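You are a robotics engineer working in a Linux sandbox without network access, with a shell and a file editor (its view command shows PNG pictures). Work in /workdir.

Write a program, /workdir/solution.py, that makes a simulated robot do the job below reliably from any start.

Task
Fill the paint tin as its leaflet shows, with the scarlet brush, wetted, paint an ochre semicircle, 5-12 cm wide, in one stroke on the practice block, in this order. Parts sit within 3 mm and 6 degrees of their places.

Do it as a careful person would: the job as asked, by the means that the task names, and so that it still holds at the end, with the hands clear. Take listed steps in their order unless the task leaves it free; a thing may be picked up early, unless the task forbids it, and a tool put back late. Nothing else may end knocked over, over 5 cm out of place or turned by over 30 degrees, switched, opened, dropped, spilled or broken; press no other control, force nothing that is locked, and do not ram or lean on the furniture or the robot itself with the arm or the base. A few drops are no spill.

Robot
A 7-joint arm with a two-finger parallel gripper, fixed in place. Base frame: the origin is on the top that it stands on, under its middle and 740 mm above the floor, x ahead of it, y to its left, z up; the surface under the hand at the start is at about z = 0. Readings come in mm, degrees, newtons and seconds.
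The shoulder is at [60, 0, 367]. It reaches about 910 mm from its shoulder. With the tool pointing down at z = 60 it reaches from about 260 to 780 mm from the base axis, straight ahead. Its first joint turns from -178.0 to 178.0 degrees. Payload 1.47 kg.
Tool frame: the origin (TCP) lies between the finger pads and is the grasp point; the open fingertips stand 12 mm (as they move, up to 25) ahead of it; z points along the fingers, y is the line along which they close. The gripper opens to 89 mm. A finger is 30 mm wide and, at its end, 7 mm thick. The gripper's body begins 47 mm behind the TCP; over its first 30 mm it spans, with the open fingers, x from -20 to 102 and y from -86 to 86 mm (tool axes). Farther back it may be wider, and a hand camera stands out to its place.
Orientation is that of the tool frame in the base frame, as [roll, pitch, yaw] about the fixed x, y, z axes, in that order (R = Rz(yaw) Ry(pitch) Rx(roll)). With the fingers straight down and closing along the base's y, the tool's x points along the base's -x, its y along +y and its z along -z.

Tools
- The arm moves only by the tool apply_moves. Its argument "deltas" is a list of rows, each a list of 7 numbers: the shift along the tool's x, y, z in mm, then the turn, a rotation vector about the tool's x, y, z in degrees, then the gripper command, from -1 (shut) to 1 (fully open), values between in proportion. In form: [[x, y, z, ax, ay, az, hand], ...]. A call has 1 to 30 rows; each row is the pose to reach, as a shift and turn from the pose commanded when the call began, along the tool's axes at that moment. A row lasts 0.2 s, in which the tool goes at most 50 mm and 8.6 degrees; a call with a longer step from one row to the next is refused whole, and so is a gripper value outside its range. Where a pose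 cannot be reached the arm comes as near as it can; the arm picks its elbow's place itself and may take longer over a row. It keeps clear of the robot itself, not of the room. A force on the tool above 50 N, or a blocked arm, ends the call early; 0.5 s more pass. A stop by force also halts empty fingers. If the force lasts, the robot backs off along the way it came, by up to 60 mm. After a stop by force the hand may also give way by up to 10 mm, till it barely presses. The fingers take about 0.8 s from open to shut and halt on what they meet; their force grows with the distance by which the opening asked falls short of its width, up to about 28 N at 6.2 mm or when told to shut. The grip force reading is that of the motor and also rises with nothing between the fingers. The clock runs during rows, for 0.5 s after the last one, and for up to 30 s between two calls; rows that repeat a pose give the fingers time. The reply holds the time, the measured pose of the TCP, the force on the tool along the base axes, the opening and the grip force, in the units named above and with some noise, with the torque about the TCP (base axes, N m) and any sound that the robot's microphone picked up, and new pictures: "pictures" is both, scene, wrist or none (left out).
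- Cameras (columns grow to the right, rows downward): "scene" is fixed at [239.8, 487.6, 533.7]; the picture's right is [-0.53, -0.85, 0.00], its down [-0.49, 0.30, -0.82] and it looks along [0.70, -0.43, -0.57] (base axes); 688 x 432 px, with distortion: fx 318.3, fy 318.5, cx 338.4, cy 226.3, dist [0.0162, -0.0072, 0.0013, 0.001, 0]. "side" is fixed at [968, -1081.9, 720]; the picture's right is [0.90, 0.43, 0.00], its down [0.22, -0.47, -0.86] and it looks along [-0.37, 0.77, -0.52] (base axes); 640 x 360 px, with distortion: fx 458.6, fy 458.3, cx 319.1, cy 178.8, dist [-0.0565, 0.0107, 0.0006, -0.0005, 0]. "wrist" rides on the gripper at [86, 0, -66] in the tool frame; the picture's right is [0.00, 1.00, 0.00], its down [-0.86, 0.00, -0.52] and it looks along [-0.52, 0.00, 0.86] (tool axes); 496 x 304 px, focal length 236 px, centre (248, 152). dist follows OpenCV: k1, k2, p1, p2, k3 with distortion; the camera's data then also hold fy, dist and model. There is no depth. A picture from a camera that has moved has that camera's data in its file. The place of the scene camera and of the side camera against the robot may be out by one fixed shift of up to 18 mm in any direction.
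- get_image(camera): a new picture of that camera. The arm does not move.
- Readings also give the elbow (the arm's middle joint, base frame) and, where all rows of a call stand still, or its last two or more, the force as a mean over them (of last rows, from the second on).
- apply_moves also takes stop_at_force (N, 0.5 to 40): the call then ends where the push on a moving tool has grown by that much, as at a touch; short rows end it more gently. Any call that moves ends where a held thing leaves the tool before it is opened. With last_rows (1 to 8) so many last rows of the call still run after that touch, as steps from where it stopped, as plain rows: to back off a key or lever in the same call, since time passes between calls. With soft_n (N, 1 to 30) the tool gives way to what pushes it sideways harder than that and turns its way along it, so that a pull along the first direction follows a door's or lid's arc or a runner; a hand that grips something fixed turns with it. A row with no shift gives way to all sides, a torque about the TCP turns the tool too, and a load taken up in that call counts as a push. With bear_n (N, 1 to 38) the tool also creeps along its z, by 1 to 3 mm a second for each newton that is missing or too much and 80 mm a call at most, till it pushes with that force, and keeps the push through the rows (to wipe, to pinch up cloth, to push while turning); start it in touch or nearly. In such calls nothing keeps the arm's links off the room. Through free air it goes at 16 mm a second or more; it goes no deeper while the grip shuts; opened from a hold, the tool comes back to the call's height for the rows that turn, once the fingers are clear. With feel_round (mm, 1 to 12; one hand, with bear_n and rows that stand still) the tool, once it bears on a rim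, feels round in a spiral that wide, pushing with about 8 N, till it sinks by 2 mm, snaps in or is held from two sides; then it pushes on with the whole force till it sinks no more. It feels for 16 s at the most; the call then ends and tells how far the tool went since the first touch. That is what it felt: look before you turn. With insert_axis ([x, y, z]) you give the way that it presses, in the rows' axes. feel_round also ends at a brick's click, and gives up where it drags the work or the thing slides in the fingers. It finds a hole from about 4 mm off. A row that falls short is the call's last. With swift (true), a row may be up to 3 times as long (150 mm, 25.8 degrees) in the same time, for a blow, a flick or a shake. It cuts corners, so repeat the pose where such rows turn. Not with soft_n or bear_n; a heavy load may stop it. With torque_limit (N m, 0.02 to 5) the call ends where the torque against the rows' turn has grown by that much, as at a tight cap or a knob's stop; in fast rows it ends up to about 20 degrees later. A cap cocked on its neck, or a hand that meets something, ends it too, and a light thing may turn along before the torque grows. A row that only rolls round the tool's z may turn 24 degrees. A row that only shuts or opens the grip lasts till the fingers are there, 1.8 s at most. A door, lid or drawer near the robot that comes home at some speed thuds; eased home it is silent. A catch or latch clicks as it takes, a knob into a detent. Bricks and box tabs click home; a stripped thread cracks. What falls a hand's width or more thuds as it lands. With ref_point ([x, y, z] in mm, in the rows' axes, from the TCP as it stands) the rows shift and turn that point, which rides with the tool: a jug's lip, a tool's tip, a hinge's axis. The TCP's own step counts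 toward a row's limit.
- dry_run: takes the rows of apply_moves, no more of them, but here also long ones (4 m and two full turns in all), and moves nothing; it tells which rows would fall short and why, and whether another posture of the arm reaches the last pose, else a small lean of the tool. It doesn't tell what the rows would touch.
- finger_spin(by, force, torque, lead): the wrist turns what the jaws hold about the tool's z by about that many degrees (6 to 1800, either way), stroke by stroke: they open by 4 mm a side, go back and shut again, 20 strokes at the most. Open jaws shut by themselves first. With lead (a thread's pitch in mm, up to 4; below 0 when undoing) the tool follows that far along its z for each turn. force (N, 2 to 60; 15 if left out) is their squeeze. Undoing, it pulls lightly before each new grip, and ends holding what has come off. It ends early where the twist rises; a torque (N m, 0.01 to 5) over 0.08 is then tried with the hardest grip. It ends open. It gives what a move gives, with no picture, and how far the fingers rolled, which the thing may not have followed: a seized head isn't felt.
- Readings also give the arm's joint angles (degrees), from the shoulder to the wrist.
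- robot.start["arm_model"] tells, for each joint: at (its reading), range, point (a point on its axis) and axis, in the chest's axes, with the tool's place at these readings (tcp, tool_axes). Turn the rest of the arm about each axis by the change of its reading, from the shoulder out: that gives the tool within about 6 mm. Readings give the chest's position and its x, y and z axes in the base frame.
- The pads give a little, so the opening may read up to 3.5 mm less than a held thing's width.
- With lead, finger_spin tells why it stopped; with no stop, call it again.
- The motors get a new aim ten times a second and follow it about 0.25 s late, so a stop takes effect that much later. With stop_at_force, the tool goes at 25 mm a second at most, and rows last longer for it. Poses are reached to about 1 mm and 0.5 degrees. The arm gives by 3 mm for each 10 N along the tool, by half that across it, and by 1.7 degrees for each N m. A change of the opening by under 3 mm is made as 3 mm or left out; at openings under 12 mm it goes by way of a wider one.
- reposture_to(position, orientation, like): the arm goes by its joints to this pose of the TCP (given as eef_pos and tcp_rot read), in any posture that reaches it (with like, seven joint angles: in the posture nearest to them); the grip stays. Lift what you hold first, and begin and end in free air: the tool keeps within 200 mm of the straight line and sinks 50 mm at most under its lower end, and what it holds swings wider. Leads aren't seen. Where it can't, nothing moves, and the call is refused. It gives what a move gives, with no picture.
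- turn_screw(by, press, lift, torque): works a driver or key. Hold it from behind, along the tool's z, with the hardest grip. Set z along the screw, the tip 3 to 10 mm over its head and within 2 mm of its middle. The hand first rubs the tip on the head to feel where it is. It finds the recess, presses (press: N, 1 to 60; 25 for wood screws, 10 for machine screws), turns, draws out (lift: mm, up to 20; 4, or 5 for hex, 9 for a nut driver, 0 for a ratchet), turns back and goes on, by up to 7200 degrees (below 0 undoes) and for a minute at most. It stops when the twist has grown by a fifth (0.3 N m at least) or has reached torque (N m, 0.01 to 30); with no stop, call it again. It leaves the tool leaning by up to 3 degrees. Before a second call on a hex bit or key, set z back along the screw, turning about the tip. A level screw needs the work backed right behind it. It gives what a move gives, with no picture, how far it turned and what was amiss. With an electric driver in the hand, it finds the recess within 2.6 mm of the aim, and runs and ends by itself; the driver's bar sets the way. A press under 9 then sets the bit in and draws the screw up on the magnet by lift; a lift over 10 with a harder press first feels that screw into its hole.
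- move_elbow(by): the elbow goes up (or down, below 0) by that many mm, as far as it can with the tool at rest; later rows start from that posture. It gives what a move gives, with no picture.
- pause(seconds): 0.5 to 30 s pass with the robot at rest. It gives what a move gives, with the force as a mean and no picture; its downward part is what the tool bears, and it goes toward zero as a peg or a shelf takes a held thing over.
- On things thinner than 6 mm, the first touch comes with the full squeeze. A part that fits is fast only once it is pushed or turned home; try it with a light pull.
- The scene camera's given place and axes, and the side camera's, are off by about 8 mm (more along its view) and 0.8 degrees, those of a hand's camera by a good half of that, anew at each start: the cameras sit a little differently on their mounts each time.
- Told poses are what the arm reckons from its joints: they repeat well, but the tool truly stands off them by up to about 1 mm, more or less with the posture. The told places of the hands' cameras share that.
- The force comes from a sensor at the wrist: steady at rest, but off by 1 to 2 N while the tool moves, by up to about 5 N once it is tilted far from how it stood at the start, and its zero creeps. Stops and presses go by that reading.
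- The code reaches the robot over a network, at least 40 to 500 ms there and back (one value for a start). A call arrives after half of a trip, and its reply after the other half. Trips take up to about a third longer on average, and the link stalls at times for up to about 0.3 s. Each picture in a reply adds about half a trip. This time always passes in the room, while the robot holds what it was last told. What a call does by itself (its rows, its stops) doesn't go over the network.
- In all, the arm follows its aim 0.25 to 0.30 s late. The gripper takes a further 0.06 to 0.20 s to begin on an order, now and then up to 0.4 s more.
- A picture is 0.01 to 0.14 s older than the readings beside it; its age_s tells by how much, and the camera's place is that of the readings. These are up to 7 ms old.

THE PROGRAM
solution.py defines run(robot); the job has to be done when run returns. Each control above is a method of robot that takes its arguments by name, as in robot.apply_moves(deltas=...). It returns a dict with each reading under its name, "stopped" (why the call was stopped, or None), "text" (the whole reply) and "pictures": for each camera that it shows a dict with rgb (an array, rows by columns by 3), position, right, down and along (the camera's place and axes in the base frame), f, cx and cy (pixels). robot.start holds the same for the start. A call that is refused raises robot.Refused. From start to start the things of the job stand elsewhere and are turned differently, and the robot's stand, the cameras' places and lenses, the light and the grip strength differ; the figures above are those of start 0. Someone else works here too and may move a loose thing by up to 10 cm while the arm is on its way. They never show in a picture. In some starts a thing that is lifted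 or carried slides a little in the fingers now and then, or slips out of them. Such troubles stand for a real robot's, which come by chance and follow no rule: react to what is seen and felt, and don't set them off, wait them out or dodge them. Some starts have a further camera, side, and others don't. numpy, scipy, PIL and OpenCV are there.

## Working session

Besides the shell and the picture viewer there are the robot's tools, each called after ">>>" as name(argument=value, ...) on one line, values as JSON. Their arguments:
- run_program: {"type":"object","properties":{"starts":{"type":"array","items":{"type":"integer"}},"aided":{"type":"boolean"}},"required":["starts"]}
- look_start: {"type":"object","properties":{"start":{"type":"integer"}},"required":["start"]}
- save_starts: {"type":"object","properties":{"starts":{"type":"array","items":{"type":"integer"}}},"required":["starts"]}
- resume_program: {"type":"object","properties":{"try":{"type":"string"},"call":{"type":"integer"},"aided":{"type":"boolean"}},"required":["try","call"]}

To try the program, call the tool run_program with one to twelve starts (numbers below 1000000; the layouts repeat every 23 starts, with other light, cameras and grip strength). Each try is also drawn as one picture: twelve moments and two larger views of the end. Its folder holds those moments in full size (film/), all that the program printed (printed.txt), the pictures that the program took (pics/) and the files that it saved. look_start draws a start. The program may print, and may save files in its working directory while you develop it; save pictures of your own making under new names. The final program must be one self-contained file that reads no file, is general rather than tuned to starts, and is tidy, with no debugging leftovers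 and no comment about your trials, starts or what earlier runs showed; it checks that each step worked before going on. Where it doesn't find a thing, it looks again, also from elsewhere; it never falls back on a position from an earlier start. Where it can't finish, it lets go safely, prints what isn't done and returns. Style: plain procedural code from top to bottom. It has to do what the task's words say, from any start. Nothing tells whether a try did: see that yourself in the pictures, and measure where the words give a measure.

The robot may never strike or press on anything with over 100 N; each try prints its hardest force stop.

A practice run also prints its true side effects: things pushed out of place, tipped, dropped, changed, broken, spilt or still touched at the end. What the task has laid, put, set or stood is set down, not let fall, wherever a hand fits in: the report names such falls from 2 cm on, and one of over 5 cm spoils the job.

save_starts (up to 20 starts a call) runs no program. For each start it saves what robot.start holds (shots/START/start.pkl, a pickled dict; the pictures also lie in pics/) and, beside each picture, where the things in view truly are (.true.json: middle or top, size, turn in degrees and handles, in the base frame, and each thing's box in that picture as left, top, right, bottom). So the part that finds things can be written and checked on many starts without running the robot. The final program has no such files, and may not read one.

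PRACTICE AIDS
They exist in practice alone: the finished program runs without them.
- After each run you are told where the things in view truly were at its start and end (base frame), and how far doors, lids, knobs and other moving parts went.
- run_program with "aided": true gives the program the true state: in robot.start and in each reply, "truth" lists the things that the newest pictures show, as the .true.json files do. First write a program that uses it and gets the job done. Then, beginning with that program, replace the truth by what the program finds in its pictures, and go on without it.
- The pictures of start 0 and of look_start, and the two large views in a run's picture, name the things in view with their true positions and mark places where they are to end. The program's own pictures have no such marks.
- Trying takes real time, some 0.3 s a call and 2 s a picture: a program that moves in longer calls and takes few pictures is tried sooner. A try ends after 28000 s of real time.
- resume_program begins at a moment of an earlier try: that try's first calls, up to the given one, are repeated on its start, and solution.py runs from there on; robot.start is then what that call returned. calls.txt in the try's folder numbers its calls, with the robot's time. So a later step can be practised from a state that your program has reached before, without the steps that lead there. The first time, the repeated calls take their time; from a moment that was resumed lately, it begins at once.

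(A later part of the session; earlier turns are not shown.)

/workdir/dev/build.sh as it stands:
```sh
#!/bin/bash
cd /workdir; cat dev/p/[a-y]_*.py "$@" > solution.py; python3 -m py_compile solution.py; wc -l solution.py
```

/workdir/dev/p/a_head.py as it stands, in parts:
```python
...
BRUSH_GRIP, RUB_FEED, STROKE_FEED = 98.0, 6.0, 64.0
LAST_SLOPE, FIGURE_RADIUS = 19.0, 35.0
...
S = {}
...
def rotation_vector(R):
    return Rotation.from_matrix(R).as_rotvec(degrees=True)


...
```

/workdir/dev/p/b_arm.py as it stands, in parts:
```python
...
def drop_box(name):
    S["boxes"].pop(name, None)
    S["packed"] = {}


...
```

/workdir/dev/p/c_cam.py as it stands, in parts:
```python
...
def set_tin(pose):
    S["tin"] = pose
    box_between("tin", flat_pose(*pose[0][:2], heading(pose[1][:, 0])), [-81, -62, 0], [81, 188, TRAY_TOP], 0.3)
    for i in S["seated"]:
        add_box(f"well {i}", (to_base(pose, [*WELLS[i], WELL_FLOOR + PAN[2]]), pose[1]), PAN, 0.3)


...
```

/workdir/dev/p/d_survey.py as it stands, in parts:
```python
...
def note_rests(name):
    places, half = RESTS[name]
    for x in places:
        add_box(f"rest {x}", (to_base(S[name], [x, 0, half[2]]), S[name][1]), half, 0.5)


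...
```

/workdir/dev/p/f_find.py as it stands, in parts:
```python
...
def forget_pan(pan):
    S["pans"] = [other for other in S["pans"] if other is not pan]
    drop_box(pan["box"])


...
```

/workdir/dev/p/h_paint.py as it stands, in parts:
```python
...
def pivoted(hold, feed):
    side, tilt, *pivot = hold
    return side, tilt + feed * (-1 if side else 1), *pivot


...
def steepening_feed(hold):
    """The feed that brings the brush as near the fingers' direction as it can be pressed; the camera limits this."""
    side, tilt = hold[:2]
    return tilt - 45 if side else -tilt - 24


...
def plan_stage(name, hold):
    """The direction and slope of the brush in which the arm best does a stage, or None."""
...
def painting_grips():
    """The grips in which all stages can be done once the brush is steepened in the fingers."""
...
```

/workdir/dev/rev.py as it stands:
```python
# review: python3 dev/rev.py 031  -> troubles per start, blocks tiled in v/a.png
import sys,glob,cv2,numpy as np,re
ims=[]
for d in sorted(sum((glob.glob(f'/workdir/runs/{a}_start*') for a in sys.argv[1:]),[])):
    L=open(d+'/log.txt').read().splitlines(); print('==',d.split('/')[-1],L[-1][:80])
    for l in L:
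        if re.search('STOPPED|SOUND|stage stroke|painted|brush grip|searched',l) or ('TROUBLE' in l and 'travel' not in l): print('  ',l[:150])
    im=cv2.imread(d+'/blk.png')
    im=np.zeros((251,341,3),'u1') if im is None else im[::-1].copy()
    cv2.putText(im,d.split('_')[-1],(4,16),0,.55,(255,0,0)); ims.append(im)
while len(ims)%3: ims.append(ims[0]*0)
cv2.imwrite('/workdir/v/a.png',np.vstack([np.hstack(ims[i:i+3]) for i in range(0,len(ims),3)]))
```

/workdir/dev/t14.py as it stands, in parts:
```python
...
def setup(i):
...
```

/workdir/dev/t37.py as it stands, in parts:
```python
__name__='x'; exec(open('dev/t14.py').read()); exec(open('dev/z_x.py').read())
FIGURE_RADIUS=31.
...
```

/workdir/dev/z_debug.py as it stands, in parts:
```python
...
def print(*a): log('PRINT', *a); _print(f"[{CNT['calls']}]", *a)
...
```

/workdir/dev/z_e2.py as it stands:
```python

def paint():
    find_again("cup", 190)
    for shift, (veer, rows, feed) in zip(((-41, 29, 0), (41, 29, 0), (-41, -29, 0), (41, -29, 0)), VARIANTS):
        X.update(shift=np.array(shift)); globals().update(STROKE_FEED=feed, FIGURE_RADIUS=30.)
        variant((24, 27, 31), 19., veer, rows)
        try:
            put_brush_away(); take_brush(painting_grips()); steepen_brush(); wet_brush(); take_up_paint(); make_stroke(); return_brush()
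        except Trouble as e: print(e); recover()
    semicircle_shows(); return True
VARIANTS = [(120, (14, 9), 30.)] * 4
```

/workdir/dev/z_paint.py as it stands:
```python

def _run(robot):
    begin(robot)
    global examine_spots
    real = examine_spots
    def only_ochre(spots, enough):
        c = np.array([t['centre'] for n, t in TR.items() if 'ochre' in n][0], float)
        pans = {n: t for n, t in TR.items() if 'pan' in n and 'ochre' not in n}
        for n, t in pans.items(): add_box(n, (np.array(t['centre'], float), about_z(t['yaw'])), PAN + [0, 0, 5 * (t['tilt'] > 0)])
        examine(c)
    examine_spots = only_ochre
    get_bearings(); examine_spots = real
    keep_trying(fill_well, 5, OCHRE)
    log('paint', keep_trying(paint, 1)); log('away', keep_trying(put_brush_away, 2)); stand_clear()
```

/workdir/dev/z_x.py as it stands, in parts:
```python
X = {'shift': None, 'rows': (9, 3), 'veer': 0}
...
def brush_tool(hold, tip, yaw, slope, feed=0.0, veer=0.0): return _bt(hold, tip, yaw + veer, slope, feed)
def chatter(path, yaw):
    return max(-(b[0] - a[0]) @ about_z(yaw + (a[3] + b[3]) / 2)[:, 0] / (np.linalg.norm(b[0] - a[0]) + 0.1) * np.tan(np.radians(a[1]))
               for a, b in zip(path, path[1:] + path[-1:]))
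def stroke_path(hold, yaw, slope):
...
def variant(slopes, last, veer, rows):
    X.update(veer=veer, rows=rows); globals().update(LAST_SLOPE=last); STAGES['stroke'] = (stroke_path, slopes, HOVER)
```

>>> run_program(starts=[0,12,24,2], aided=true)

```text
start 0: the program ran to its end; ended at 218 s after 98 calls; force stops 0; side effects: none; picture: runs/037_start0/film.png
truly, at the start (base frame, mm): studio paint tin middle [501.0, -149.0, 17.0], turned -45.0 degrees; lemon yellow whole pan middle [238.0, 6.0, 18.0], turned -120.0 degrees; yellow ochre whole pan middle [226.0, 84.0, 18.0], turned 141.0 degrees; orange whole pan middle [423.0, 45.0, 18.0], turned -73.0 degrees; cadmium red whole pan middle [348.0, 174.0, 18.0], turned 84.0 degrees; rose whole pan middle [233.0, -52.0, 6.0], turned 75.0 degrees; violet whole pan middle [253.0, -119.0, 6.0], turned -110.0 degrees; cobalt blue whole pan middle [371.0, 127.0, 18.0], turned -123.0 degrees; turquoise whole pan middle [346.0, -29.0, 18.0], turned -84.0 degrees; sap green whole pan middle [408.0, -73.0, 18.0], turned -130.0 degrees; burnt umber whole pan middle [418.0, -207.0, 6.0], turned 23.0 degrees; lamp black whole pan middle [482.0, -267.0, 6.0], turned -143.0 degrees; chinese white whole pan middle [644.0, 14.0, 18.0], turned 107.0 degrees; travel brush tube middle [468.0, 99.0, 24.0], turned -45.0 degrees; scarlet brush middle [759.0, -281.0, 27.0], turned 135.0 degrees; practice block middle [638.0, -302.0, 16.0], turned -45.0 degrees
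truly, at the end (base frame, mm): studio paint tin middle [501.0, -149.0, 17.0], turned -45.0 degrees; lemon yellow whole pan middle [238.0, 6.0, 18.0], turned -120.0 degrees; yellow ochre whole pan middle [502.0, -98.0, 22.0], turned 135.0 degrees; orange whole pan middle [423.0, 45.0, 18.0], turned -73.0 degrees; cadmium red whole pan middle [348.0, 174.0, 18.0], turned 84.0 degrees; rose whole pan middle [233.0, -52.0, 6.0], turned 75.0 degrees; violet whole pan middle [253.0, -119.0, 6.0], turned -110.0 degrees; cobalt blue whole pan middle [371.0, 127.0, 18.0], turned -123.0 degrees; turquoise whole pan middle [346.0, -29.0, 18.0], turned -84.0 degrees; sap green whole pan middle [408.0, -73.0, 18.0], turned -130.0 degrees; burnt umber whole pan middle [418.0, -207.0, 6.0], turned 23.0 degrees; lamp black whole pan middle [482.0, -267.0, 6.0], turned -143.0 degrees; chinese white whole pan middle [644.0, 14.0, 18.0], turned 107.0 degrees; travel brush tube middle [468.0, 99.0, 24.0], turned -45.0 degrees; scarlet brush middle [759.0, -281.0, 27.0], turned 135.0 degrees; practice block middle [638.0, -302.0, 16.0], turned -45.0 degrees
~~~~~~~~~~~^^
  File "solution.py", line 1846, in painting_grips
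    stages = [plan_stage(name, pivoted(plan["hold"], steepening_feed(plan["hold"]) + feed))
              ~~~~~~~~~~^^^^^^^^^^^^^^^^^^^^^^^^^^^^^^^^^^^^^^^^^^^^^^^^^^^^^^^^^^^^^^^^^^^
  File "solution.py", line 1823, in plan_stage
    cost += 80 * chatter(path, yaw) * (name == "stroke")
                 ~~~~~~~^^^^^^^^^^^
  File "solution.py", line 2141, in chatter
    return max(-(b[0] - a[0]) @ about_z(yaw + (a[3] + b[3]) / 2)[:, 0] / (np.linalg.norm(b[0] - a[0]) + 0.1) * np.tan(np.radians(a[1]))
               for a, b in zip(path, path[1:] + path[-1:]))
  File "solution.py", line 2141, in <genexpr>
    return max(-(b[0] - a[0]) @ about_z(yaw + (a[3] + b[3]) / 2)[:, 0] / (np.linalg.norm(b[0] - a[0]) + 0.1) * np.tan(np.radians(a[1]))
                                               ~^^^
IndexError: tuple index out of range

real 161 cpu 26 calls 98 looks 30

start 12: the program ran to its end; ended at 154 s after 77 calls; force stops 0; side effects: none; picture: runs/037_start12/film.png
truly, at the start (base frame, mm): studio paint tin middle [509.0, -184.0, 17.0], turned -45.0 degrees; lemon yellow whole pan middle [315.0, -36.0, 18.0], turned 124.0 degrees; yellow ochre whole pan middle [392.0, -32.0, 18.0], turned 62.0 degrees; orange whole pan middle [423.0, 23.0, 18.0], turned 138.0 degrees; cadmium red whole pan middle [450.0, 148.0, 18.0], turned -131.0 degrees; rose whole pan middle [296.0, 51.0, 18.0], turned 26.0 degrees; violet whole pan middle [306.0, -133.0, 10.0], turned -95.0 degrees; cobalt blue whole pan middle [320.0, 136.0, 18.0], turned -96.0 degrees; turquoise whole pan middle [231.0, 35.0, 18.0], turned 149.0 degrees; sap green whole pan middle [190.0, -201.0, 6.0], turned -172.0 degrees; burnt umber whole pan middle [191.0, -137.0, 6.0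], turned -119.0 degrees; lamp black whole pan middle [239.0, -167.0, 6.0], turned 177.0 degrees; chinese white whole pan middle [563.0, 51.0, 18.0], turned 113.0 degrees; travel brush tube middle [474.0, 64.0, 24.0], turned -45.0 degrees; scarlet brush middle [767.0, -315.0, 27.0], turned 135.0 degrees; practice block middle [647.0, -336.0, 16.0], turned -45.0 degrees
truly, at the end (base frame, mm): studio paint tin middle [509.0, -184.0, 17.0], turned -45.0 degrees; lemon yellow whole pan middle [315.0, -36.0, 18.0], turned 124.0 degrees; yellow ochre whole pan middle [509.0, -134.0, 22.0], turned 135.0 degrees; orange whole pan middle [423.0, 23.0, 18.0], turned 138.0 degrees; cadmium red whole pan middle [450.0, 148.0, 18.0], turned -131.0 degrees; rose whole pan middle [296.0, 51.0, 18.0], turned 26.0 degrees; violet whole pan middle [306.0, -133.0, 10.0], turned -95.0 degrees; cobalt blue whole pan middle [320.0, 136.0, 18.0], turned -96.0 degrees; turquoise whole pan middle [231.0, 35.0, 18.0], turned 149.0 degrees; sap green whole pan middle [190.0, -201.0, 6.0], turned -172.0 degrees; burnt umber whole pan middle [191.0, -137.0, 6.0], turned -119.0 degrees; lamp black whole pan middle [239.0, -167.0, 6.0], turned 177.0 degrees; chinese white whole pan middle [563.0, 51.0, 18.0], turned 113.0 degrees; travel brush tube middle [474.0, 64.0, 24.0], turned -45.0 degrees; scarlet brush middle [767.0, -315.0, 27.0], turned 135.0 degrees; practice block middle [647.0, -336.0, 16.0], turned -45.0 degrees
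~~~~~~~~~~~^^
  File "solution.py", line 1846, in painting_grips
    stages = [plan_stage(name, pivoted(plan["hold"], steepening_feed(plan["hold"]) + feed))
              ~~~~~~~~~~^^^^^^^^^^^^^^^^^^^^^^^^^^^^^^^^^^^^^^^^^^^^^^^^^^^^^^^^^^^^^^^^^^^
  File "solution.py", line 1823, in plan_stage
    cost += 80 * chatter(path, yaw) * (name == "stroke")
                 ~~~~~~~^^^^^^^^^^^
  File "solution.py", line 2141, in chatter
    return max(-(b[0] - a[0]) @ about_z(yaw + (a[3] + b[3]) / 2)[:, 0] / (np.linalg.norm(b[0] - a[0]) + 0.1) * np.tan(np.radians(a[1]))
               for a, b in zip(path, path[1:] + path[-1:]))
  File "solution.py", line 2141, in <genexpr>
    return max(-(b[0] - a[0]) @ about_z(yaw + (a[3] + b[3]) / 2)[:, 0] / (np.linalg.norm(b[0] - a[0]) + 0.1) * np.tan(np.radians(a[1]))
                                               ~^^^
IndexError: tuple index out of range

real 118 cpu 20 calls 77 looks 25

start 24: the program ran to its end; ended at 180 s after 98 calls; force stops 0; side effects: none; picture: runs/037_start24/film.png
truly, at the start (base frame, mm): studio paint tin middle [490.0, 230.0, 17.0], turned 0.0 degrees; lemon yellow whole pan middle [285.0, 69.0, 6.0], turned 3.0 degrees; yellow ochre whole pan middle [175.0, 28.0, 6.0], turned -94.0 degrees; orange whole pan middle [516.0, 447.0, 18.0], turned -37.0 degrees; cadmium red whole pan middle [254.0, 426.0, 18.0], turned -70.0 degrees; rose whole pan middle [158.0, 193.0, 18.0], turned 166.0 degrees; violet whole pan middle [276.0, 250.0, 18.0], turned -150.0 degrees; cobalt blue whole pan middle [190.0, 420.0, 18.0], turned -53.0 degrees; turquoise whole pan middle [224.0, 256.0, 18.0], turned 140.0 degrees; sap green whole pan middle [363.0, 257.0, 18.0], turned 170.0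 degrees; burnt umber whole pan middle [191.0, 138.0, 14.0], turned 6.0 degrees; lamp black whole pan middle [509.0, 129.0, 12.0], turned -28.0 degrees; chinese white whole pan middle [373.0, 408.0, 18.0], turned 90.0 degrees; travel brush tube middle [290.0, 380.0, 24.0], turned 0.0 degrees; scarlet brush middle [765.0, 320.0, 27.0], turned 180.0 degrees; practice block middle [695.0, 220.0, 16.0], turned 0.0 degrees
truly, at the end (base frame, mm): studio paint tin middle [490.0, 230.0, 17.0], turned 0.0 degrees; lemon yellow whole pan middle [285.0, 69.0, 6.0], turned 3.0 degrees; yellow ochre whole pan middle [455.0, 265.0, 22.0], turned -180.0 degrees; orange whole pan middle [516.0, 447.0, 18.0], turned -37.0 degrees; cadmium red whole pan middle [254.0, 426.0, 18.0], turned -70.0 degrees; rose whole pan middle [158.0, 193.0, 18.0], turned 166.0 degrees; violet whole pan middle [276.0, 250.0, 18.0], turned -150.0 degrees; cobalt blue whole pan middle [190.0, 420.0, 18.0], turned -53.0 degrees; turquoise whole pan middle [224.0, 256.0, 18.0], turned 140.0 degrees; sap green whole pan middle [363.0, 257.0, 18.0], turned 170.0 degrees; burnt umber whole pan middle [191.0, 138.0, 14.0], turned 6.0 degrees; lamp black whole pan middle [509.0, 129.0, 12.0], turned -28.0 degrees; chinese white whole pan middle [373.0, 408.0, 18.0], turned 90.0 degrees; travel brush tube middle [290.0, 380.0, 24.0], turned 0.0 degrees; scarlet brush middle [765.0, 320.0, 27.0], turned 180.0 degrees; practice block middle [695.0, 220.0, 16.0], turned 0.0 degrees
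~~~~~~~~~~~^^
  File "solution.py", line 1846, in painting_grips
    stages = [plan_stage(name, pivoted(plan["hold"], steepening_feed(plan["hold"]) + feed))
              ~~~~~~~~~~^^^^^^^^^^^^^^^^^^^^^^^^^^^^^^^^^^^^^^^^^^^^^^^^^^^^^^^^^^^^^^^^^^^
  File "solution.py", line 1823, in plan_stage
    cost += 80 * chatter(path, yaw) * (name == "stroke")
                 ~~~~~~~^^^^^^^^^^^
  File "solution.py", line 2141, in chatter
    return max(-(b[0] - a[0]) @ about_z(yaw + (a[3] + b[3]) / 2)[:, 0] / (np.linalg.norm(b[0] - a[0]) + 0.1) * np.tan(np.radians(a[1]))
               for a, b in zip(path, path[1:] + path[-1:]))
  File "solution.py", line 2141, in <genexpr>
    return max(-(b[0] - a[0]) @ about_z(yaw + (a[3] + b[3]) / 2)[:, 0] / (np.linalg.norm(b[0] - a[0]) + 0.1) * np.tan(np.radians(a[1]))
                                               ~^^^
IndexError: tuple index out of range

real 137 cpu 24 calls 98 looks 28

start 2: the program ran to its end; ended at 196 s after 93 calls; force stops 0; side effects: none; picture: runs/037_start2/film.png
truly, at the start (base frame, mm): studio paint tin middle [490.0, 230.0, 17.0], turned 0.0 degrees; lemon yellow whole pan middle [389.0, 127.0, 6.0], turned 126.0 degrees; yellow ochre whole pan middle [165.0, 206.0, 18.0], turned 116.0 degrees; orange whole pan middle [450.0, 475.0, 13.0], turned -22.0 degrees; cadmium red whole pan middle [193.0, 417.0, 18.0], turned 153.0 degrees; rose whole pan middle [169.0, 153.0, 18.0], turned -171.0 degrees; violet whole pan middle [568.0, 135.0, 13.0], turned 155.0 degrees; cobalt blue whole pan middle [245.0, 424.0, 18.0], turned -46.0 degrees; turquoise whole pan middle [119.0, 257.0, 18.0], turned -43.0 degrees; sap green whole pan middle [236.0, 217.0, 18.0], turned 142.0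 degrees; burnt umber whole pan middle [297.0, 122.0, 10.0], turned 122.0 degrees; lamp black whole pan middle [235.0, 134.0, 13.0], turned 141.0 degrees; chinese white whole pan middle [367.0, 345.0, 18.0], turned -120.0 degrees; travel brush tube middle [290.0, 380.0, 24.0], turned 0.0 degrees; scarlet brush middle [765.0, 320.0, 27.0], turned 180.0 degrees; practice block middle [695.0, 220.0, 16.0], turned 0.0 degrees
truly, at the end (base frame, mm): studio paint tin middle [490.0, 230.0, 17.0], turned 0.0 degrees; lemon yellow whole pan middle [389.0, 127.0, 6.0], turned 126.0 degrees; yellow ochre whole pan middle [454.0, 266.0, 22.0], turned 0.0 degrees; orange whole pan middle [450.0, 475.0, 13.0], turned -22.0 degrees; cadmium red whole pan middle [193.0, 417.0, 18.0], turned 153.0 degrees; rose whole pan middle [169.0, 153.0, 18.0], turned -171.0 degrees; violet whole pan middle [568.0, 135.0, 13.0], turned 155.0 degrees; cobalt blue whole pan middle [245.0, 424.0, 18.0], turned -46.0 degrees; turquoise whole pan middle [119.0, 257.0, 18.0], turned -43.0 degrees; sap green whole pan middle [236.0, 217.0, 18.0], turned 142.0 degrees; burnt umber whole pan middle [297.0, 122.0, 10.0], turned 122.0 degrees; lamp black whole pan middle [235.0, 134.0, 13.0], turned 141.0 degrees; chinese white whole pan middle [367.0, 345.0, 18.0], turned -120.0 degrees; travel brush tube middle [290.0, 380.0, 24.0], turned 0.0 degrees; scarlet brush middle [765.0, 320.0, 27.0], turned 180.0 degrees; practice block middle [695.0, 220.0, 16.0], turned 0.0 degrees
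~~~~~~~~~~~^^
  File "solution.py", line 1846, in painting_grips
    stages = [plan_stage(name, pivoted(plan["hold"], steepening_feed(plan["hold"]) + feed))
              ~~~~~~~~~~^^^^^^^^^^^^^^^^^^^^^^^^^^^^^^^^^^^^^^^^^^^^^^^^^^^^^^^^^^^^^^^^^^^
  File "solution.py", line 1823, in plan_stage
    cost += 80 * chatter(path, yaw) * (name == "stroke")
                 ~~~~~~~^^^^^^^^^^^
  File "solution.py", line 2141, in chatter
    return max(-(b[0] - a[0]) @ about_z(yaw + (a[3] + b[3]) / 2)[:, 0] / (np.linalg.norm(b[0] - a[0]) + 0.1) * np.tan(np.radians(a[1]))
               for a, b in zip(path, path[1:] + path[-1:]))
  File "solution.py", line 2141, in <genexpr>
    return max(-(b[0] - a[0]) @ about_z(yaw + (a[3] + b[3]) / 2)[:, 0] / (np.linalg.norm(b[0] - a[0]) + 0.1) * np.tan(np.radians(a[1]))
                                               ~^^^
IndexError: tuple index out of range

real 149 cpu 24 calls 93 looks 27
```

```bash
cd /workdir && python3 - <<'EOF'
s=open('dev/z_x.py').read()
s=s.replace("def chatter(path, yaw):\n","def chatter(path, yaw):\n    if len(path[0]) < 4: return 0\n")
open('dev/z_x.py','w').write(s)
EOF
cat dev/t14.py | head -40; cat dev/t17.py
```

```text
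exec(open('dev/off.py').read()); exec(open('dev/fake.py').read())
# planning with true poses
def setup(i):
    T,tin=fake(i); r=S['robot']; begin(r); set_tin(tin); room_obstacles(); keep_above(CLUTTER_TOP)
    S['mat']=(to_base(tin,[0,75,0]),tin[1]); S['mat half']=np.array([400,160.]); box_between('mat',S['mat'],[-400,-160,0],[400,160,12],.5); leaflet_box(tin,-220,220,266)
    for n,xy in (('block',(205,-10)),('cup',(150,140)),('tube',(-200,150)),('brush',(275,90))): set_thing(n,(to_base(tin,[*xy,0]),tin[1]))
    for k,n in enumerate(NAMES):
        t=T[n+' whole pan']; R=about_z(t['yaw']); c=np.array(t['centre'],float); l=to_local(tin,c)
        if t['tilt'] in (90,180): R=R@about_y(t['tilt']); c[2]=round(c[2]-4)//12*12+(9.5 if t['tilt']==90 else 5.5)
        elif t['tilt']: R=turn(tin[1][:,0],t['tilt']*(1 if l[1]<0 else -1))@R; c[2]=np.abs(R[2])@PAN
        else: c[2]=t['foot_top_z'][0]+5.5
        note_pan((c,R),k)
    return T
if __name__=='__main__':
  for i in map(int,sys.argv[1:]):
    setup(i); out=[]; t=time.time()
    for k in range(12):
        pan=pan_for(k); plan=direct_plan(k,pan) or turning_plan(pan)
        if plan is None: out.append(f'{k}:NONE'); forget_pan(pan); continue
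        try:
            set_opening(plan['gap']); travel(plan['hover']); forget_pan(pan); S['load']=plan['load']; S['width']=0; set_opening(pan_width(plan['grip'][0]))
            if 'side' in plan: carry_to(plan_seating(k,plan['side'],S['load'])); S['way out']=None; S['load']=None
            else:
                pl=set_aside(plan['laying tilt']); out.append(f"{k}:t{tilt_of(pan['pose']):.0f} g{np.round(plan['grip']).astype(int).tolist()} l{plan['laying tilt']:.0f} c{plan['cost']:.0f}")
        except Trouble as e: out.append(f'{k}:{e}'); S['load']=None
        S['seated'].add(k); set_tin(S['tin'])
    print(i,round(time.time()-t),S['robot'].calls,' | '.join(out))
__name__='x'; exec(open('dev/t14.py').read())
for i in map(int,sys.argv[1:]):
    setup(i); t=time.time()
    for p in list(S['pans']): forget_pan(p)
    S['seated']=set(range(12)); set_tin(S['tin']); drop_box('tube'); note_rests('brush'); S['brush home']=S['brush']; out=[]
    try:
        plans=painting_grips()
        if not plans: raise Trouble('no grips')
        plan=min(plans,key=lambda p:p["cost"]); out.append(f"hold {np.round(plan['hold']).tolist()} j4 {plan['hover'][3]:.0f}"); set_opening(30); travel(plan['hover']); drop_box('brush'); set_opening(10); S['width']=0; keep_brush(plan['hold'])
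        steepen_brush(); out.append(f"steep {to_local(S['tin'],S['free place']).round()[:2]}")
        for n in list(STAGES)[1:]:
            p=go_to_stage(n); out.append(f"{n} y{wrap(p['yaw']-heading(S['tin'][1][:,0])):.0f} s{p['slope']} c{p['cost']:.0f}")
            if n=='stroke': out.append(f"chat {chatter(stroke_path(0,p[chr(121)+chr(97)+chr(119)],p[chr(115)+chr(108)+chr(111)+chr(112)+chr(101)]),p[chr(121)+chr(97)+chr(119)]):.2f} room {min(hand_room(*x,10,('clutter',)) for x in p['poses']):.0f} step {max(np.linalg.norm(rotation_vector(a[1].T@b[1])) for a,b in zip(p['poses'],p['poses'][1:])):.1f} {max(np.linalg.norm(a[0]-b[0]) for a,b in zip(p['poses'],p['poses'][1:])):.0f}"); run_rows(p['poses'])
            keep_brush(pivoted(S['hold'],{'dip':0,'rub':6,'stroke':STROKE_FEED-1}[n]))
        move_by(UP*25); return_brush(); out.append(f"ret {np.degrees(np.arccos(-tool_pose()[1][2,2])):.0f} of {S['hold'][1]}")
    except Trouble as e: out.append(str(e))
    print(i,round(time.time()-t),' | '.join(out))
```

```bash
cd /workdir && cat > dev/t38.py <<'EOF'
__name__='x'; exec(open('dev/t14.py').read()); exec(open('dev/z_x.py').read())
for i in map(int,sys.argv[1:]):
    setup(i); t=time.time()
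    for p in list(S['pans']): forget_pan(p)
    S['seated']=set(range(12)); set_tin(S['tin']); drop_box('tube'); note_rests('brush'); S['brush home']=S['brush']; out=[]
    for shift in ((-41, 29, 0), (41, 29, 0), (-41, -29, 0), (41, -29, 0)):
        X.update(shift=np.array(shift)); STROKE_FEED=30.; FIGURE_RADIUS=30.; variant((24,27,31),19.,120,(14,9))
        plans=painting_grips()
        if not plans: out.append('none'); continue
        h=min(plans,key=lambda p:p['cost'])['hold']; h=pivoted(h,steepening_feed(h)+6); p=plan_stage('stroke',h)
        out.append(f"s{p['slope']} ch{chatter(stroke_path(h,p['yaw'],p['slope']),p['yaw']):.2f} step {max(np.linalg.norm(rotation_vector(a[1].T@b[1])) for a,b in zip(p['poses'],p['poses'][1:])):.1f} n{len(p['poses'])}")
    print(i,round(time.time()-t),' | '.join(out))
EOF
(python3 dev/t38.py 0 12 & python3 dev/t38.py 1 2; wait); dev/build.sh dev/z_debug.py dev/z_paint.py dev/z_x.py dev/z_e2.py
```

```text
1 47 s24 ch0.12 step 5.3 n27 | none | s24 ch0.12 step 5.3 n27 | s27 ch0.32 step 5.3 n27
2 45 s24 ch0.12 step 5.3 n27 | none | s24 ch0.12 step 5.3 n27 | s27 ch0.32 step 5.3 n27
0 68 s24 ch0.06 step 5.3 n27 | s24 ch0.29 step 5.3 n27 | s24 ch0.06 step 5.3 n27 | s27 ch0.30 step 5.3 n27
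12 48 s24 ch0.06 step 5.3 n27 | s27 ch0.37 step 5.3 n27 | s24 ch0.06 step 5.3 n27 | s24 ch0.35 step 5.3 n27
2173 solution.py
```

>>> run_program(starts=[0,12,24,2], aided=true)

```text
start 0: the program ran to its end; ended at 804 s after 285 calls; force stops 0; side effects: none; picture: runs/038_start0/film.png
truly, at the start (base frame, mm): studio paint tin middle [501.0, -149.0, 17.0], turned -45.0 degrees; lemon yellow whole pan middle [238.0, 6.0, 18.0], turned -120.0 degrees; yellow ochre whole pan middle [226.0, 84.0, 18.0], turned 141.0 degrees; orange whole pan middle [423.0, 45.0, 18.0], turned -73.0 degrees; cadmium red whole pan middle [348.0, 174.0, 18.0], turned 84.0 degrees; rose whole pan middle [233.0, -52.0, 6.0], turned 75.0 degrees; violet whole pan middle [253.0, -119.0, 6.0], turned -110.0 degrees; cobalt blue whole pan middle [371.0, 127.0, 18.0], turned -123.0 degrees; turquoise whole pan middle [346.0, -29.0, 18.0], turned -84.0 degrees; sap green whole pan middle [408.0, -73.0, 18.0], turned -130.0 degrees; burnt umber whole pan middle [418.0, -207.0, 6.0], turned 23.0 degrees; lamp black whole pan middle [482.0, -267.0, 6.0], turned -143.0 degrees; chinese white whole pan middle [644.0, 14.0, 18.0], turned 107.0 degrees; travel brush tube middle [468.0, 99.0, 24.0], turned -45.0 degrees; scarlet brush middle [759.0, -281.0, 27.0], turned 135.0 degrees; practice block middle [638.0, -302.0, 16.0], turned -45.0 degrees
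truly, at the end (base frame, mm): studio paint tin middle [501.0, -149.0, 17.0], turned -45.0 degrees; lemon yellow whole pan middle [238.0, 6.0, 18.0], turned -120.0 degrees; yellow ochre whole pan middle [502.0, -98.0, 22.0], turned -45.0 degrees; orange whole pan middle [423.0, 45.0, 18.0], turned -73.0 degrees; cadmium red whole pan middle [348.0, 174.0, 18.0], turned 84.0 degrees; rose whole pan middle [233.0, -52.0, 6.0], turned 75.0 degrees; violet whole pan middle [253.0, -119.0, 6.0], turned -110.0 degrees; cobalt blue whole pan middle [371.0, 127.0, 18.0], turned -123.0 degrees; turquoise whole pan middle [346.0, -29.0, 18.0], turned -84.0 degrees; sap green whole pan middle [408.0, -73.0, 18.0], turned -130.0 degrees; burnt umber whole pan middle [418.0, -207.0, 6.0], turned 23.0 degrees; lamp black whole pan middle [482.0, -267.0, 6.0], turned -143.0 degrees; chinese white whole pan middle [644.0, 14.0, 18.0], turned 107.0 degrees; travel brush tube middle [468.0, 99.0, 24.0], turned -45.0 degrees; scarlet brush middle [761.0, -283.0, 27.0], turned 134.0 degrees; practice block middle [638.0, -302.0, 16.0], turned -45.0 degrees
real 831 cpu 104 calls 269 looks 46

start 12: the program ran to its end; ended at 744 s after 287 calls; force stops 0; side effects: none; picture: runs/038_start12/film.png
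truly, at the start (base frame, mm): studio paint tin middle [509.0, -184.0, 17.0], turned -45.0 degrees; lemon yellow whole pan middle [315.0, -36.0, 18.0], turned 124.0 degrees; yellow ochre whole pan middle [392.0, -32.0, 18.0], turned 62.0 degrees; orange whole pan middle [423.0, 23.0, 18.0], turned 138.0 degrees; cadmium red whole pan middle [450.0, 148.0, 18.0], turned -131.0 degrees; rose whole pan middle [296.0, 51.0, 18.0], turned 26.0 degrees; violet whole pan middle [306.0, -133.0, 10.0], turned -95.0 degrees; cobalt blue whole pan middle [320.0, 136.0, 18.0], turned -96.0 degrees; turquoise whole pan middle [231.0, 35.0, 18.0], turned 149.0 degrees; sap green whole pan middle [190.0, -201.0, 6.0], turned -172.0 degrees; burnt umber whole pan middle [191.0, -137.0, 6.0], turned -119.0 degrees; lamp black whole pan middle [239.0, -167.0, 6.0], turned 177.0 degrees; chinese white whole pan middle [563.0, 51.0, 18.0], turned 113.0 degrees; travel brush tube middle [474.0, 64.0, 24.0], turned -45.0 degrees; scarlet brush middle [767.0, -315.0, 27.0], turned 135.0 degrees; practice block middle [647.0, -336.0, 16.0], turned -45.0 degrees
truly, at the end (base frame, mm): studio paint tin middle [509.0, -184.0, 17.0], turned -45.0 degrees; lemon yellow whole pan middle [315.0, -36.0, 18.0], turned 124.0 degrees; yellow ochre whole pan middle [510.0, -133.0, 22.0], turned 135.0 degrees; orange whole pan middle [423.0, 23.0, 18.0], turned 138.0 degrees; cadmium red whole pan middle [450.0, 149.0, 18.0], turned -131.0 degrees; rose whole pan middle [296.0, 51.0, 18.0], turned 26.0 degrees; violet whole pan middle [306.0, -133.0, 10.0], turned -95.0 degrees; cobalt blue whole pan middle [320.0, 137.0, 18.0], turned -96.0 degrees; turquoise whole pan middle [230.0, 35.0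, 18.0], turned 149.0 degrees; sap green whole pan middle [190.0, -201.0, 6.0], turned -172.0 degrees; burnt umber whole pan middle [191.0, -137.0, 6.0], turned -119.0 degrees; lamp black whole pan middle [239.0, -167.0, 6.0], turned 177.0 degrees; chinese white whole pan middle [563.0, 51.0, 18.0], turned 113.0 degrees; travel brush tube middle [474.0, 64.0, 24.0], turned -45.0 degrees; scarlet brush middle [769.0, -317.0, 27.0], turned 133.0 degrees; practice block middle [647.0, -336.0, 16.0], turned -45.0 degrees
real 801 cpu 93 calls 271 looks 43

start 24: the program ran to its end; ended at 732 s after 299 calls; force stops 0; side effects: none; picture: runs/038_start24/film.png
truly, at the start (base frame, mm): studio paint tin middle [490.0, 230.0, 17.0], turned 0.0 degrees; lemon yellow whole pan middle [285.0, 69.0, 6.0], turned 3.0 degrees; yellow ochre whole pan middle [175.0, 28.0, 6.0], turned -94.0 degrees; orange whole pan middle [516.0, 447.0, 18.0], turned -37.0 degrees; cadmium red whole pan middle [254.0, 426.0, 18.0], turned -70.0 degrees; rose whole pan middle [158.0, 193.0, 18.0], turned 166.0 degrees; violet whole pan middle [276.0, 250.0, 18.0], turned -150.0 degrees; cobalt blue whole pan middle [190.0, 420.0, 18.0], turned -53.0 degrees; turquoise whole pan middle [224.0, 256.0, 18.0], turned 140.0 degrees; sap green whole pan middle [363.0, 257.0, 18.0], turned 170.0 degrees; burnt umber whole pan middle [191.0, 138.0, 14.0], turned 6.0 degrees; lamp black whole pan middle [509.0, 129.0, 12.0], turned -28.0 degrees; chinese white whole pan middle [373.0, 408.0, 18.0], turned 90.0 degrees; travel brush tube middle [290.0, 380.0, 24.0], turned 0.0 degrees; scarlet brush middle [765.0, 320.0, 27.0], turned 180.0 degrees; practice block middle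 [695.0, 220.0, 16.0], turned 0.0 degrees
truly, at the end (base frame, mm): studio paint tin middle [490.0, 230.0, 17.0], turned 0.0 degrees; lemon yellow whole pan middle [285.0, 69.0, 6.0], turned 3.0 degrees; yellow ochre whole pan middle [455.0, 265.0, 22.0], turned 180.0 degrees; orange whole pan middle [516.0, 447.0, 18.0], turned -37.0 degrees; cadmium red whole pan middle [254.0, 426.0, 18.0], turned -70.0 degrees; rose whole pan middle [158.0, 193.0, 18.0], turned 166.0 degrees; violet whole pan middle [276.0, 250.0, 18.0], turned -150.0 degrees; cobalt blue whole pan middle [190.0, 420.0, 18.0], turned -53.0 degrees; turquoise whole pan middle [224.0, 256.0, 18.0], turned 140.0 degrees; sap green whole pan middle [363.0, 257.0, 18.0], turned 170.0 degrees; burnt umber whole pan middle [191.0, 138.0, 13.0], turned 3.0 degrees; lamp black whole pan middle [509.0, 128.0, 11.0], turned -28.0 degrees; chinese white whole pan middle [373.0, 408.0, 18.0], turned 90.0 degrees; travel brush tube middle [290.0, 380.0, 24.0], turned 0.0 degrees; scarlet brush middle [768.0, 319.0, 27.0], turned 177.0 degrees; practice block middle [695.0, 220.0, 16.0], turned 0.0 degrees
real 798 cpu 95 calls 283 looks 46

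start 2: the program ran to its end; ended at 782 s after 296 calls; force stops 0; side effects: none; picture: runs/038_start2/film.png
truly, at the start (base frame, mm): studio paint tin middle [490.0, 230.0, 17.0], turned 0.0 degrees; lemon yellow whole pan middle [389.0, 127.0, 6.0], turned 126.0 degrees; yellow ochre whole pan middle [165.0, 206.0, 18.0], turned 116.0 degrees; orange whole pan middle [450.0, 475.0, 13.0], turned -22.0 degrees; cadmium red whole pan middle [193.0, 417.0, 18.0], turned 153.0 degrees; rose whole pan middle [169.0, 153.0, 18.0], turned -171.0 degrees; violet whole pan middle [568.0, 135.0, 13.0], turned 155.0 degrees; cobalt blue whole pan middle [245.0, 424.0, 18.0], turned -46.0 degrees; turquoise whole pan middle [119.0, 257.0, 18.0], turned -43.0 degrees; sap green whole pan middle [236.0, 217.0, 18.0], turned 142.0 degrees; burnt umber whole pan middle [297.0, 122.0, 10.0], turned 122.0 degrees; lamp black whole pan middle [235.0, 134.0, 13.0], turned 141.0 degrees; chinese white whole pan middle [367.0, 345.0, 18.0], turned -120.0 degrees; travel brush tube middle [290.0, 380.0, 24.0], turned 0.0 degrees; scarlet brush middle [765.0, 320.0, 27.0], turned 180.0 degrees; practice block middle [695.0, 220.0, 16.0], turned 0.0 degrees
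truly, at the end (base frame, mm): studio paint tin middle [490.0, 230.0, 17.0], turned 0.0 degrees; lemon yellow whole pan middle [389.0, 127.0, 6.0], turned 126.0 degrees; yellow ochre whole pan middle [454.0, 266.0, 22.0], turned 0.0 degrees; orange whole pan middle [450.0, 476.0, 12.0], turned -21.0 degrees; cadmium red whole pan middle [193.0, 417.0, 18.0], turned 153.0 degrees; rose whole pan middle [169.0, 153.0, 18.0], turned -171.0 degrees; violet whole pan middle [568.0, 134.0, 13.0], turned 156.0 degrees; cobalt blue whole pan middle [245.0, 424.0, 18.0], turned -46.0 degrees; turquoise whole pan middle [119.0, 257.0, 18.0], turned -43.0 degrees; sap green whole pan middle [236.0, 217.0, 18.0], turned 142.0 degrees; burnt umber whole pan middle [297.0, 122.0, 10.0], turned 122.0 degrees; lamp black whole pan middle [235.0, 133.0, 12.0], turned 140.0 degrees; chinese white whole pan middle [367.0, 345.0, 18.0], turned -120.0 degrees; travel brush tube middle [290.0, 380.0, 24.0], turned 0.0 degrees; scarlet brush middle [765.0, 320.0, 27.0], turned 177.0 degrees; practice block middle [695.0, 220.0, 16.0], turned 0.0 degrees
real 845 cpu 96 calls 280 looks 44
```

```bash
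cd /workdir; python3 dev/rev.py 038 | grep -v 'brush grip' | cut -c1-120; python3 - <<'EOF'
import cv2,glob,numpy as np
ims=[cv2.resize(cv2.imread(d+'/blk.png')[::-1],None,fx=1.9,fy=1.9,interpolation=cv2.INTER_CUBIC) for d in sorted(glob.glob('/workdir/runs/038_start*'))]
cv2.imwrite('/workdir/v/a.png',np.vstack([np.hstack(ims[:2]),np.hstack(ims[2:])]))
EOF
```

```text
== 038_start0 [268 t801] away True
   [127 t330] stage stroke 200 24 30 [ -9.  35. -13. 126.  -2.   0.  23.] [180.0, 39.3, 11.8, 13.2]
   [170 t471] stage stroke 160 24 61 [-13.  53.  -7.  84. -22.  36.  81.] [180.0, 38.3, 11.8, 13.2]
   [212 t616] stage stroke 200 24 22 [-19.  32.  -9. 129.  -0.  -1.  14.] [180.0, 38.0, 11.8, 13.2]
   [254 t756] stage stroke 160 27 53 [-18.  48.  -7.  91. -20.  32.  74.] [180.0, 39.2, 11.8, 13.2]
   [265 t794] painted False v44
== 038_start12 [270 t741] away True
   [116 t268] stage stroke 200 24 30 [-13.  37. -12. 122.   0.  -2.  18.] [180.0, 41.5, 11.3, 13.2]
   [162 t409] stage stroke 140 24 100 [-15.  72.  -5.  47. -19.  60.  93.] [180.0, 39.7, 11.3, 13.2]
   [209 t555] stage stroke 200 24 27 [-23.  36.  -8. 127.   4.  -6.   8.] [180.0, 42.4, 11.3, 13.2]
   [255 t697] stage stroke 120 24 61 [-16.  65.  -5.  58. -19.  63. 111.] [180.0, 40.2, 11.3, 13.2]
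   [267 t734] painted False v41
== 038_start2 [279 t779] away True
   [128 t302] stage stroke 260 24 32 [ 22.  36.  -1. 125.   0.  -4.   1.] [180.0, 41.7, 11.3, 13.2]
   [174 t443] stage stroke 200 27 78 [ 33.  60.  -5.  70. -19.  46.  83.] [180.0, 40.3, 11.3, 13.2]
   [219 t586] stage stroke 240 24 39 [ 38.  36. -17. 127.   3.  -3.  23.] [180.0, 41.6, 11.3, 13.2]
   [265 t732] stage stroke 200 27 61 [ 29.  54.  -6.  80. -19.  40.  80.] [180.0, 39.7, 11.3, 13.2]
   [276 t773] painted False v42
== 038_start24 [282 t730] away True
   [137 t292] stage stroke 260 24 33 [ 21.  36.  -0. 125.   0.  -5.   0.] [180.0, 42.2, 11.3, 13.2]
   [183 t425] stage stroke 200 27 76 [ 33.  59.  -6.  71. -20.  45.  84.] [180.0, 41.2, 11.3, 13.2]
   [225 t557] stage stroke 260 24 25 [  9.  34.   5. 128.  -1.  -4.  -6.] [180.0, 40.3, 11.3, 13.2]
   [268 t686] stage stroke 200 27 61 [ 29.  54.  -6.  81. -21.  39.  81.] [180.0, 41.0, 11.3, 13.2]
   [280 t726] painted False v44
```

View /workdir/v/a.png

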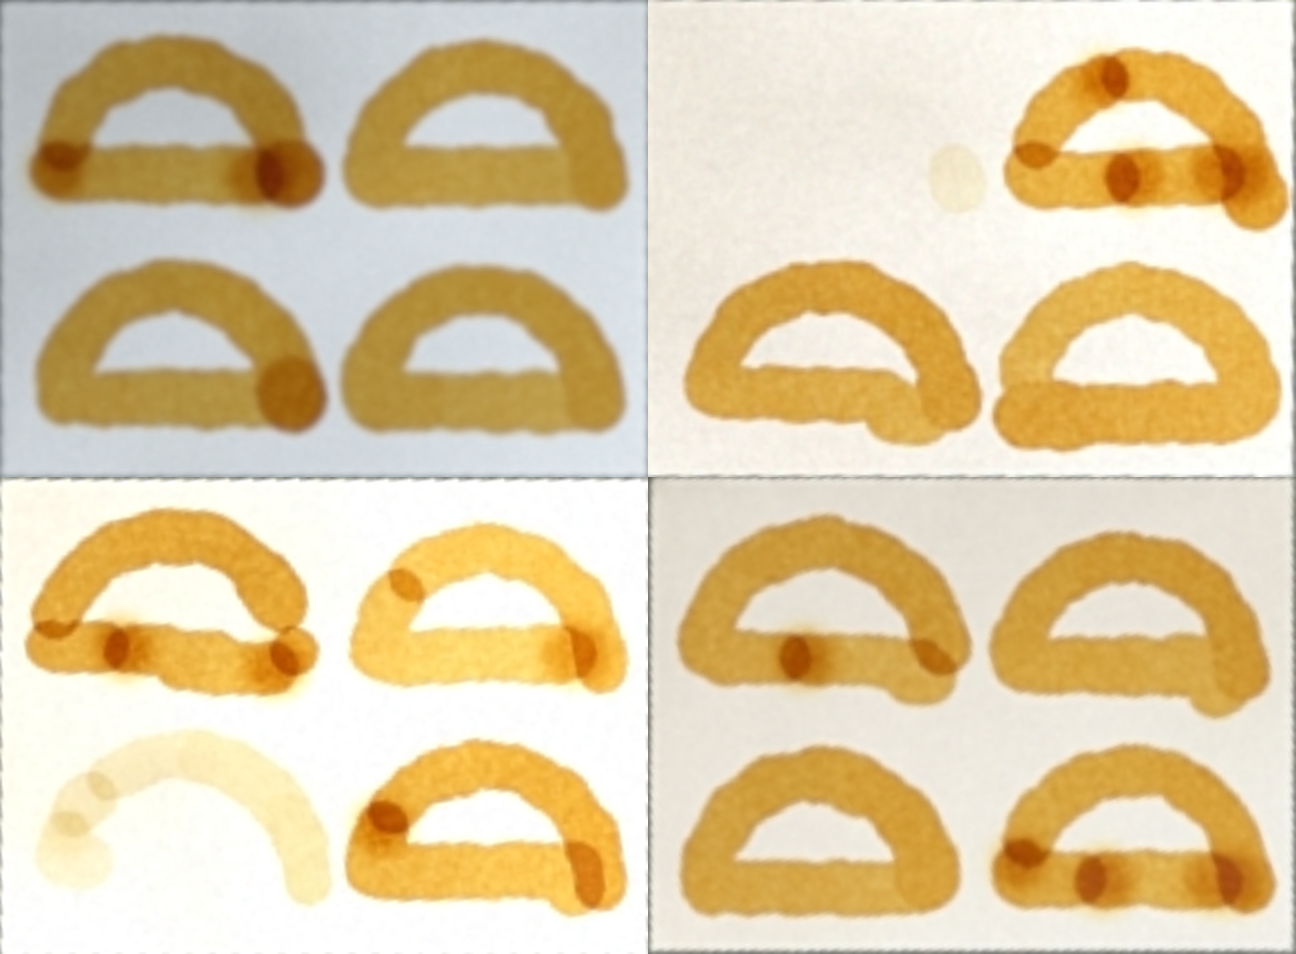

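```bash
cd /workdir && grep -nE 'inhand|touch|rows|stage|took' runs/038_start12/log.txt | sed -n 1,45p | cut -c1-190; echo; grep -nE 'inhand|touch|rows|stage|took' runs/038_start2/log.txt | sed -n 36,58p | cut -c1-190
```

```text
5:[71 t145] took 30.1 26.5
8:[75 t155] touch 0.3 [0.2, -0.3, 0.5] 30.1
15:[89 t193] took 9.6 27.0
16:[89 t193] inhand take_brush mid [-0.   0.4 18.5] model [-1.   0.  18.2] angle -21.4 model -22.0 tip err [ 1.3 -4.8  1.3] 9.6
18:[93 t205] stage steepen 20 -25 41 [-48.  28.  -1. 118.  -4.  35. 115.] [180.0, -22.0, 11.3, 13.2]
20:[95 t212] rows False [0.1, -1.0, 0.4] [ 0.3  1.1 -0. ]
21:[96 t214] inhand steepen_brush mid [4.7 0.2 7.2] model [1.9 0.  3.8] angle 44.7 model 45.0 tip err [3.2 0.2 3.1] 9.6
22:[99 t221] stage dip 140 50 1 [-15.  45.   0.  78.   2.  62.  24.] [180.0, 45.0, 11.3, 13.2]
24:[107 t237] stage rub 160 40 0 [-17.  10.  -0. 148.  -0.  19.   3.] [180.0, 45.0, 11.3, 13.2]
26:[109 t242] touch 2.95 [0.4, -0.1, -0.3] 9.6
27:[110 t248] rows False [0.2, -0.4, -0.2] [-0.3 -0.4  0.7]
28:[111 t254] rows False [0.3, -0.4, 0.0] [0.1 0.8 0.1]
29:[112 t259] rows False [0.0, -0.3, -0.2] [ 0.5 -0.1  0.2]
30:[113 t261] inhand take_up_paint mid [ 4.9  0.4 10.2] model [1.4 0.  4.4] angle 37.2 model 41.5 tip err [ 8.4  1.6 -0. ] 9.6
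32:[116 t268] stage stroke 200 24 30 [-13.  37. -12. 122.   0.  -2.  18.] [180.0, 41.5, 11.3, 13.2]
33:[117 t280] rows False [0.2, 0.0, -0.5] [0.1 1.1 0.2]
34:[118 t281] inhand make_stroke mid [ 4.   0.2 14.5] model [-1.7  0.  10.3] angle 9.4 model 12.5 tip err [ 6.7 -1.5 -1.2] 9.6
36:[122 t296] touch 4.7 [0.3, -0.3, 8.8] 9.6
40:[133 t329] took 9.6 26.7
41:[133 t329] inhand take_brush mid [-1.6 -0.2 18.1] model [-1.   0.  18.2] angle -23.3 model -22.0 tip err [-36.8  78.7  13. ] 9.6
43:[137 t342] stage steepen 20 -25 41 [-48.  28.  -1. 118.  -4.  35. 115.] [180.0, -22.0, 11.3, 13.2]
45:[139 t349] rows False [0.1, -0.8, 0.6] [-0.2  0.1  0.6]
46:[140 t351] inhand steepen_brush mid [4.1 0.5 5.7] model [1.9 0.  3.8] angle 45.3 model 45.0 tip err [1.9 0.3 2.3] 9.6
47:[143 t358] stage dip 140 50 1 [-15.  45.   0.  78.   2.  62.  24.] [180.0, 45.0, 11.3, 13.2]
49:[152 t375] stage rub 160 40 0 [-16.  10.  -0. 148.  -1.  19.   5.] [180.0, 45.0, 11.3, 13.2]
51:[154 t380] touch 0.86 [0.0, 0.5, -0.3] 9.6
52:[155 t386] rows False [0.0, 0.2, 0.1] [-1.1 -0.2  0.1]
53:[156 t392] rows False [0.1, 0.0, -0.1] [0.7 0.5 0.1]
54:[157 t397] rows False [0.3, 0.2, -0.4] [0.1 0.3 0.1]
55:[158 t399] inhand take_up_paint mid [ 2.8 -0.1  6. ] model [1.1 0.  4.7] angle 37.8 model 39.7 tip err [ 3.9 -0.4 -1.3] 9.6
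57:[162 t409] stage stroke 140 24 100 [-15.  72.  -5.  47. -19.  60.  93.] [180.0, 39.7, 11.3, 13.2]
58:[163 t423] rows False [0.6, 0.1, -0.7] [-0.4 -0.2 -1.1]
59:[164 t424] inhand make_stroke mid [ 0.7  0.7 13.9] model [-1.8  0.  10.7] angle 8.6 model 10.7 tip err [ 3.1 -0.8 -0.5] 9.6
61:[170 t444] touch 4.34 [0.5, -0.4, 8.9] 9.6
65:[182 t481] took 9.6 27.2
66:[182 t481] inhand take_brush mid [-1.1  0.3 18.3] model [-1.   0.  18.2] angle -21.1 model -22.0 tip err [-8.1 42.1  4.8] 9.6
68:[186 t494] stage steepen 20 -25 41 [-48.  28.  -1. 118.  -4.  35. 115.] [180.0, -22.0, 11.3, 13.2]
70:[188 t501] rows False [0.7, -0.2, -0.6] [-0.3  0.8 -1.5]
71:[189 t503] inhand steepen_brush mid [ 3.5 -0.1  4.9] model [1.9 0.  3.8] angle 46.9 model 45.0 tip err [-0.8  0.3  3.5] 9.6
72:[192 t510] stage dip 140 50 1 [-15.  45.   0.  78.   2.  62.  24.] [180.0, 45.0, 11.3, 13.2]
74:[200 t526] stage rub 160 40 0 [-16.  10.  -0. 148.  -1.  19.   4.] [180.0, 45.0, 11.3, 13.2]
76:[202 t531] touch 3.96 [0.5, 0.2, -0.1] 9.6
77:[203 t536] rows False [0.6, 0.0, -0.6] [ 0.5 -0.2  0.3]
78:[204 t542] rows False [-0.1, -0.1, 1.3] [-0.1  0.1  0.1]
79:[205 t548] rows False [0.5, -0.1, -0.3] [-0.5  0.5 -0.4]

70:[180 t474] touch 3.82 [1.1, -1.7, 10.8] 9.6
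74:[192 t512] took 9.6 27.9
75:[192 t512] inhand take_brush mid [-2.5  0.  19.2] model [-1.   0.  18.2] angle -21.0 model -22.0 tip err [-3.2 22.5  3.6] 9.6
77:[196 t523] stage steepen 60 -25 42 [  0.  27.  -1. 119.  -4.  35. 123.] [180.0, -22.0, 11.3, 13.2]
79:[198 t530] rows False [0.7, -1.1, -1.2] [0.2 0.8 0.1]
80:[199 t532] inhand steepen_brush mid [ 5.8 -0.7  7.4] model [1.9 0.  3.8] angle 45.5 model 45.0 tip err [ 3.3 -2.8  4.2] 9.6
81:[201 t538] stage dip 180 50 1 [34. 47.  1. 74.  3. 63. 33.] [180.0, 45.0, 11.3, 13.2]
83:[210 t556] stage rub 220 40 0 [ 32.  11.   0. 147.   1.  20.  -9.] [180.0, 45.0, 11.3, 13.2]
85:[212 t561] touch 2.97 [0.0, 0.0, 0.4] 9.6
86:[213 t567] rows False [0.0, 0.2, 0.3] [ 0.1 -0.5  0.4]
87:[214 t572] rows False [0.0, -0.1, 0.1] [-0.1 -0.1 -0.1]
88:[215 t578] rows False [0.2, 0.0, 0.1] [ 0.1  0.6 -0.6]
89:[216 t580] inhand take_up_paint mid [ 6.   0.5 10.2] model [1.4 0.  4.4] angle 37.6 model 41.6 tip err [9.1 0.6 0.5] 9.6
91:[219 t586] stage stroke 240 24 39 [ 38.  36. -17. 127.   3.  -3.  23.] [180.0, 41.6, 11.3, 13.2]
92:[220 t598] rows False [0.1, -0.3, -0.3] [0.2 0.5 0.2]
93:[221 t600] inhand make_stroke mid [ 1.9 -0.4 14.8] model [-1.7  0.  10.3] angle 9.9 model 12.6 tip err [ 4.4 -2.3 -0.1] 9.6
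95:[225 t616] touch 4.7 [-1.3, -2.4, 9.3] 9.6
99:[237 t654] took 9.6 27.8
100:[237 t654] inhand take_brush mid [-2.  -1.5 18.7] model [-1.   0.  18.2] angle -23.0 model -22.0 tip err [-10.1  40.6   2.5] 9.6
102:[241 t666] stage steepen 60 -25 42 [  0.  27.  -1. 119.  -4.  35. 123.] [180.0, -22.0, 11.3, 13.2]
104:[243 t674] rows False [-0.6, -0.8, -2.4] [-0.7 -0.5  0.2]
105:[244 t675] inhand steepen_brush mid [ 5.6 -0.9  5.4] model [1.9 0.  3.8] angle 44.7 model 45.0 tip err [ 4.  -2.6  1.2] 9.6
106:[246 t681] stage dip 180 50 1 [34. 47.  1. 74.  3. 63. 33.] [180.0, 45.0, 11.3, 13.2]
```

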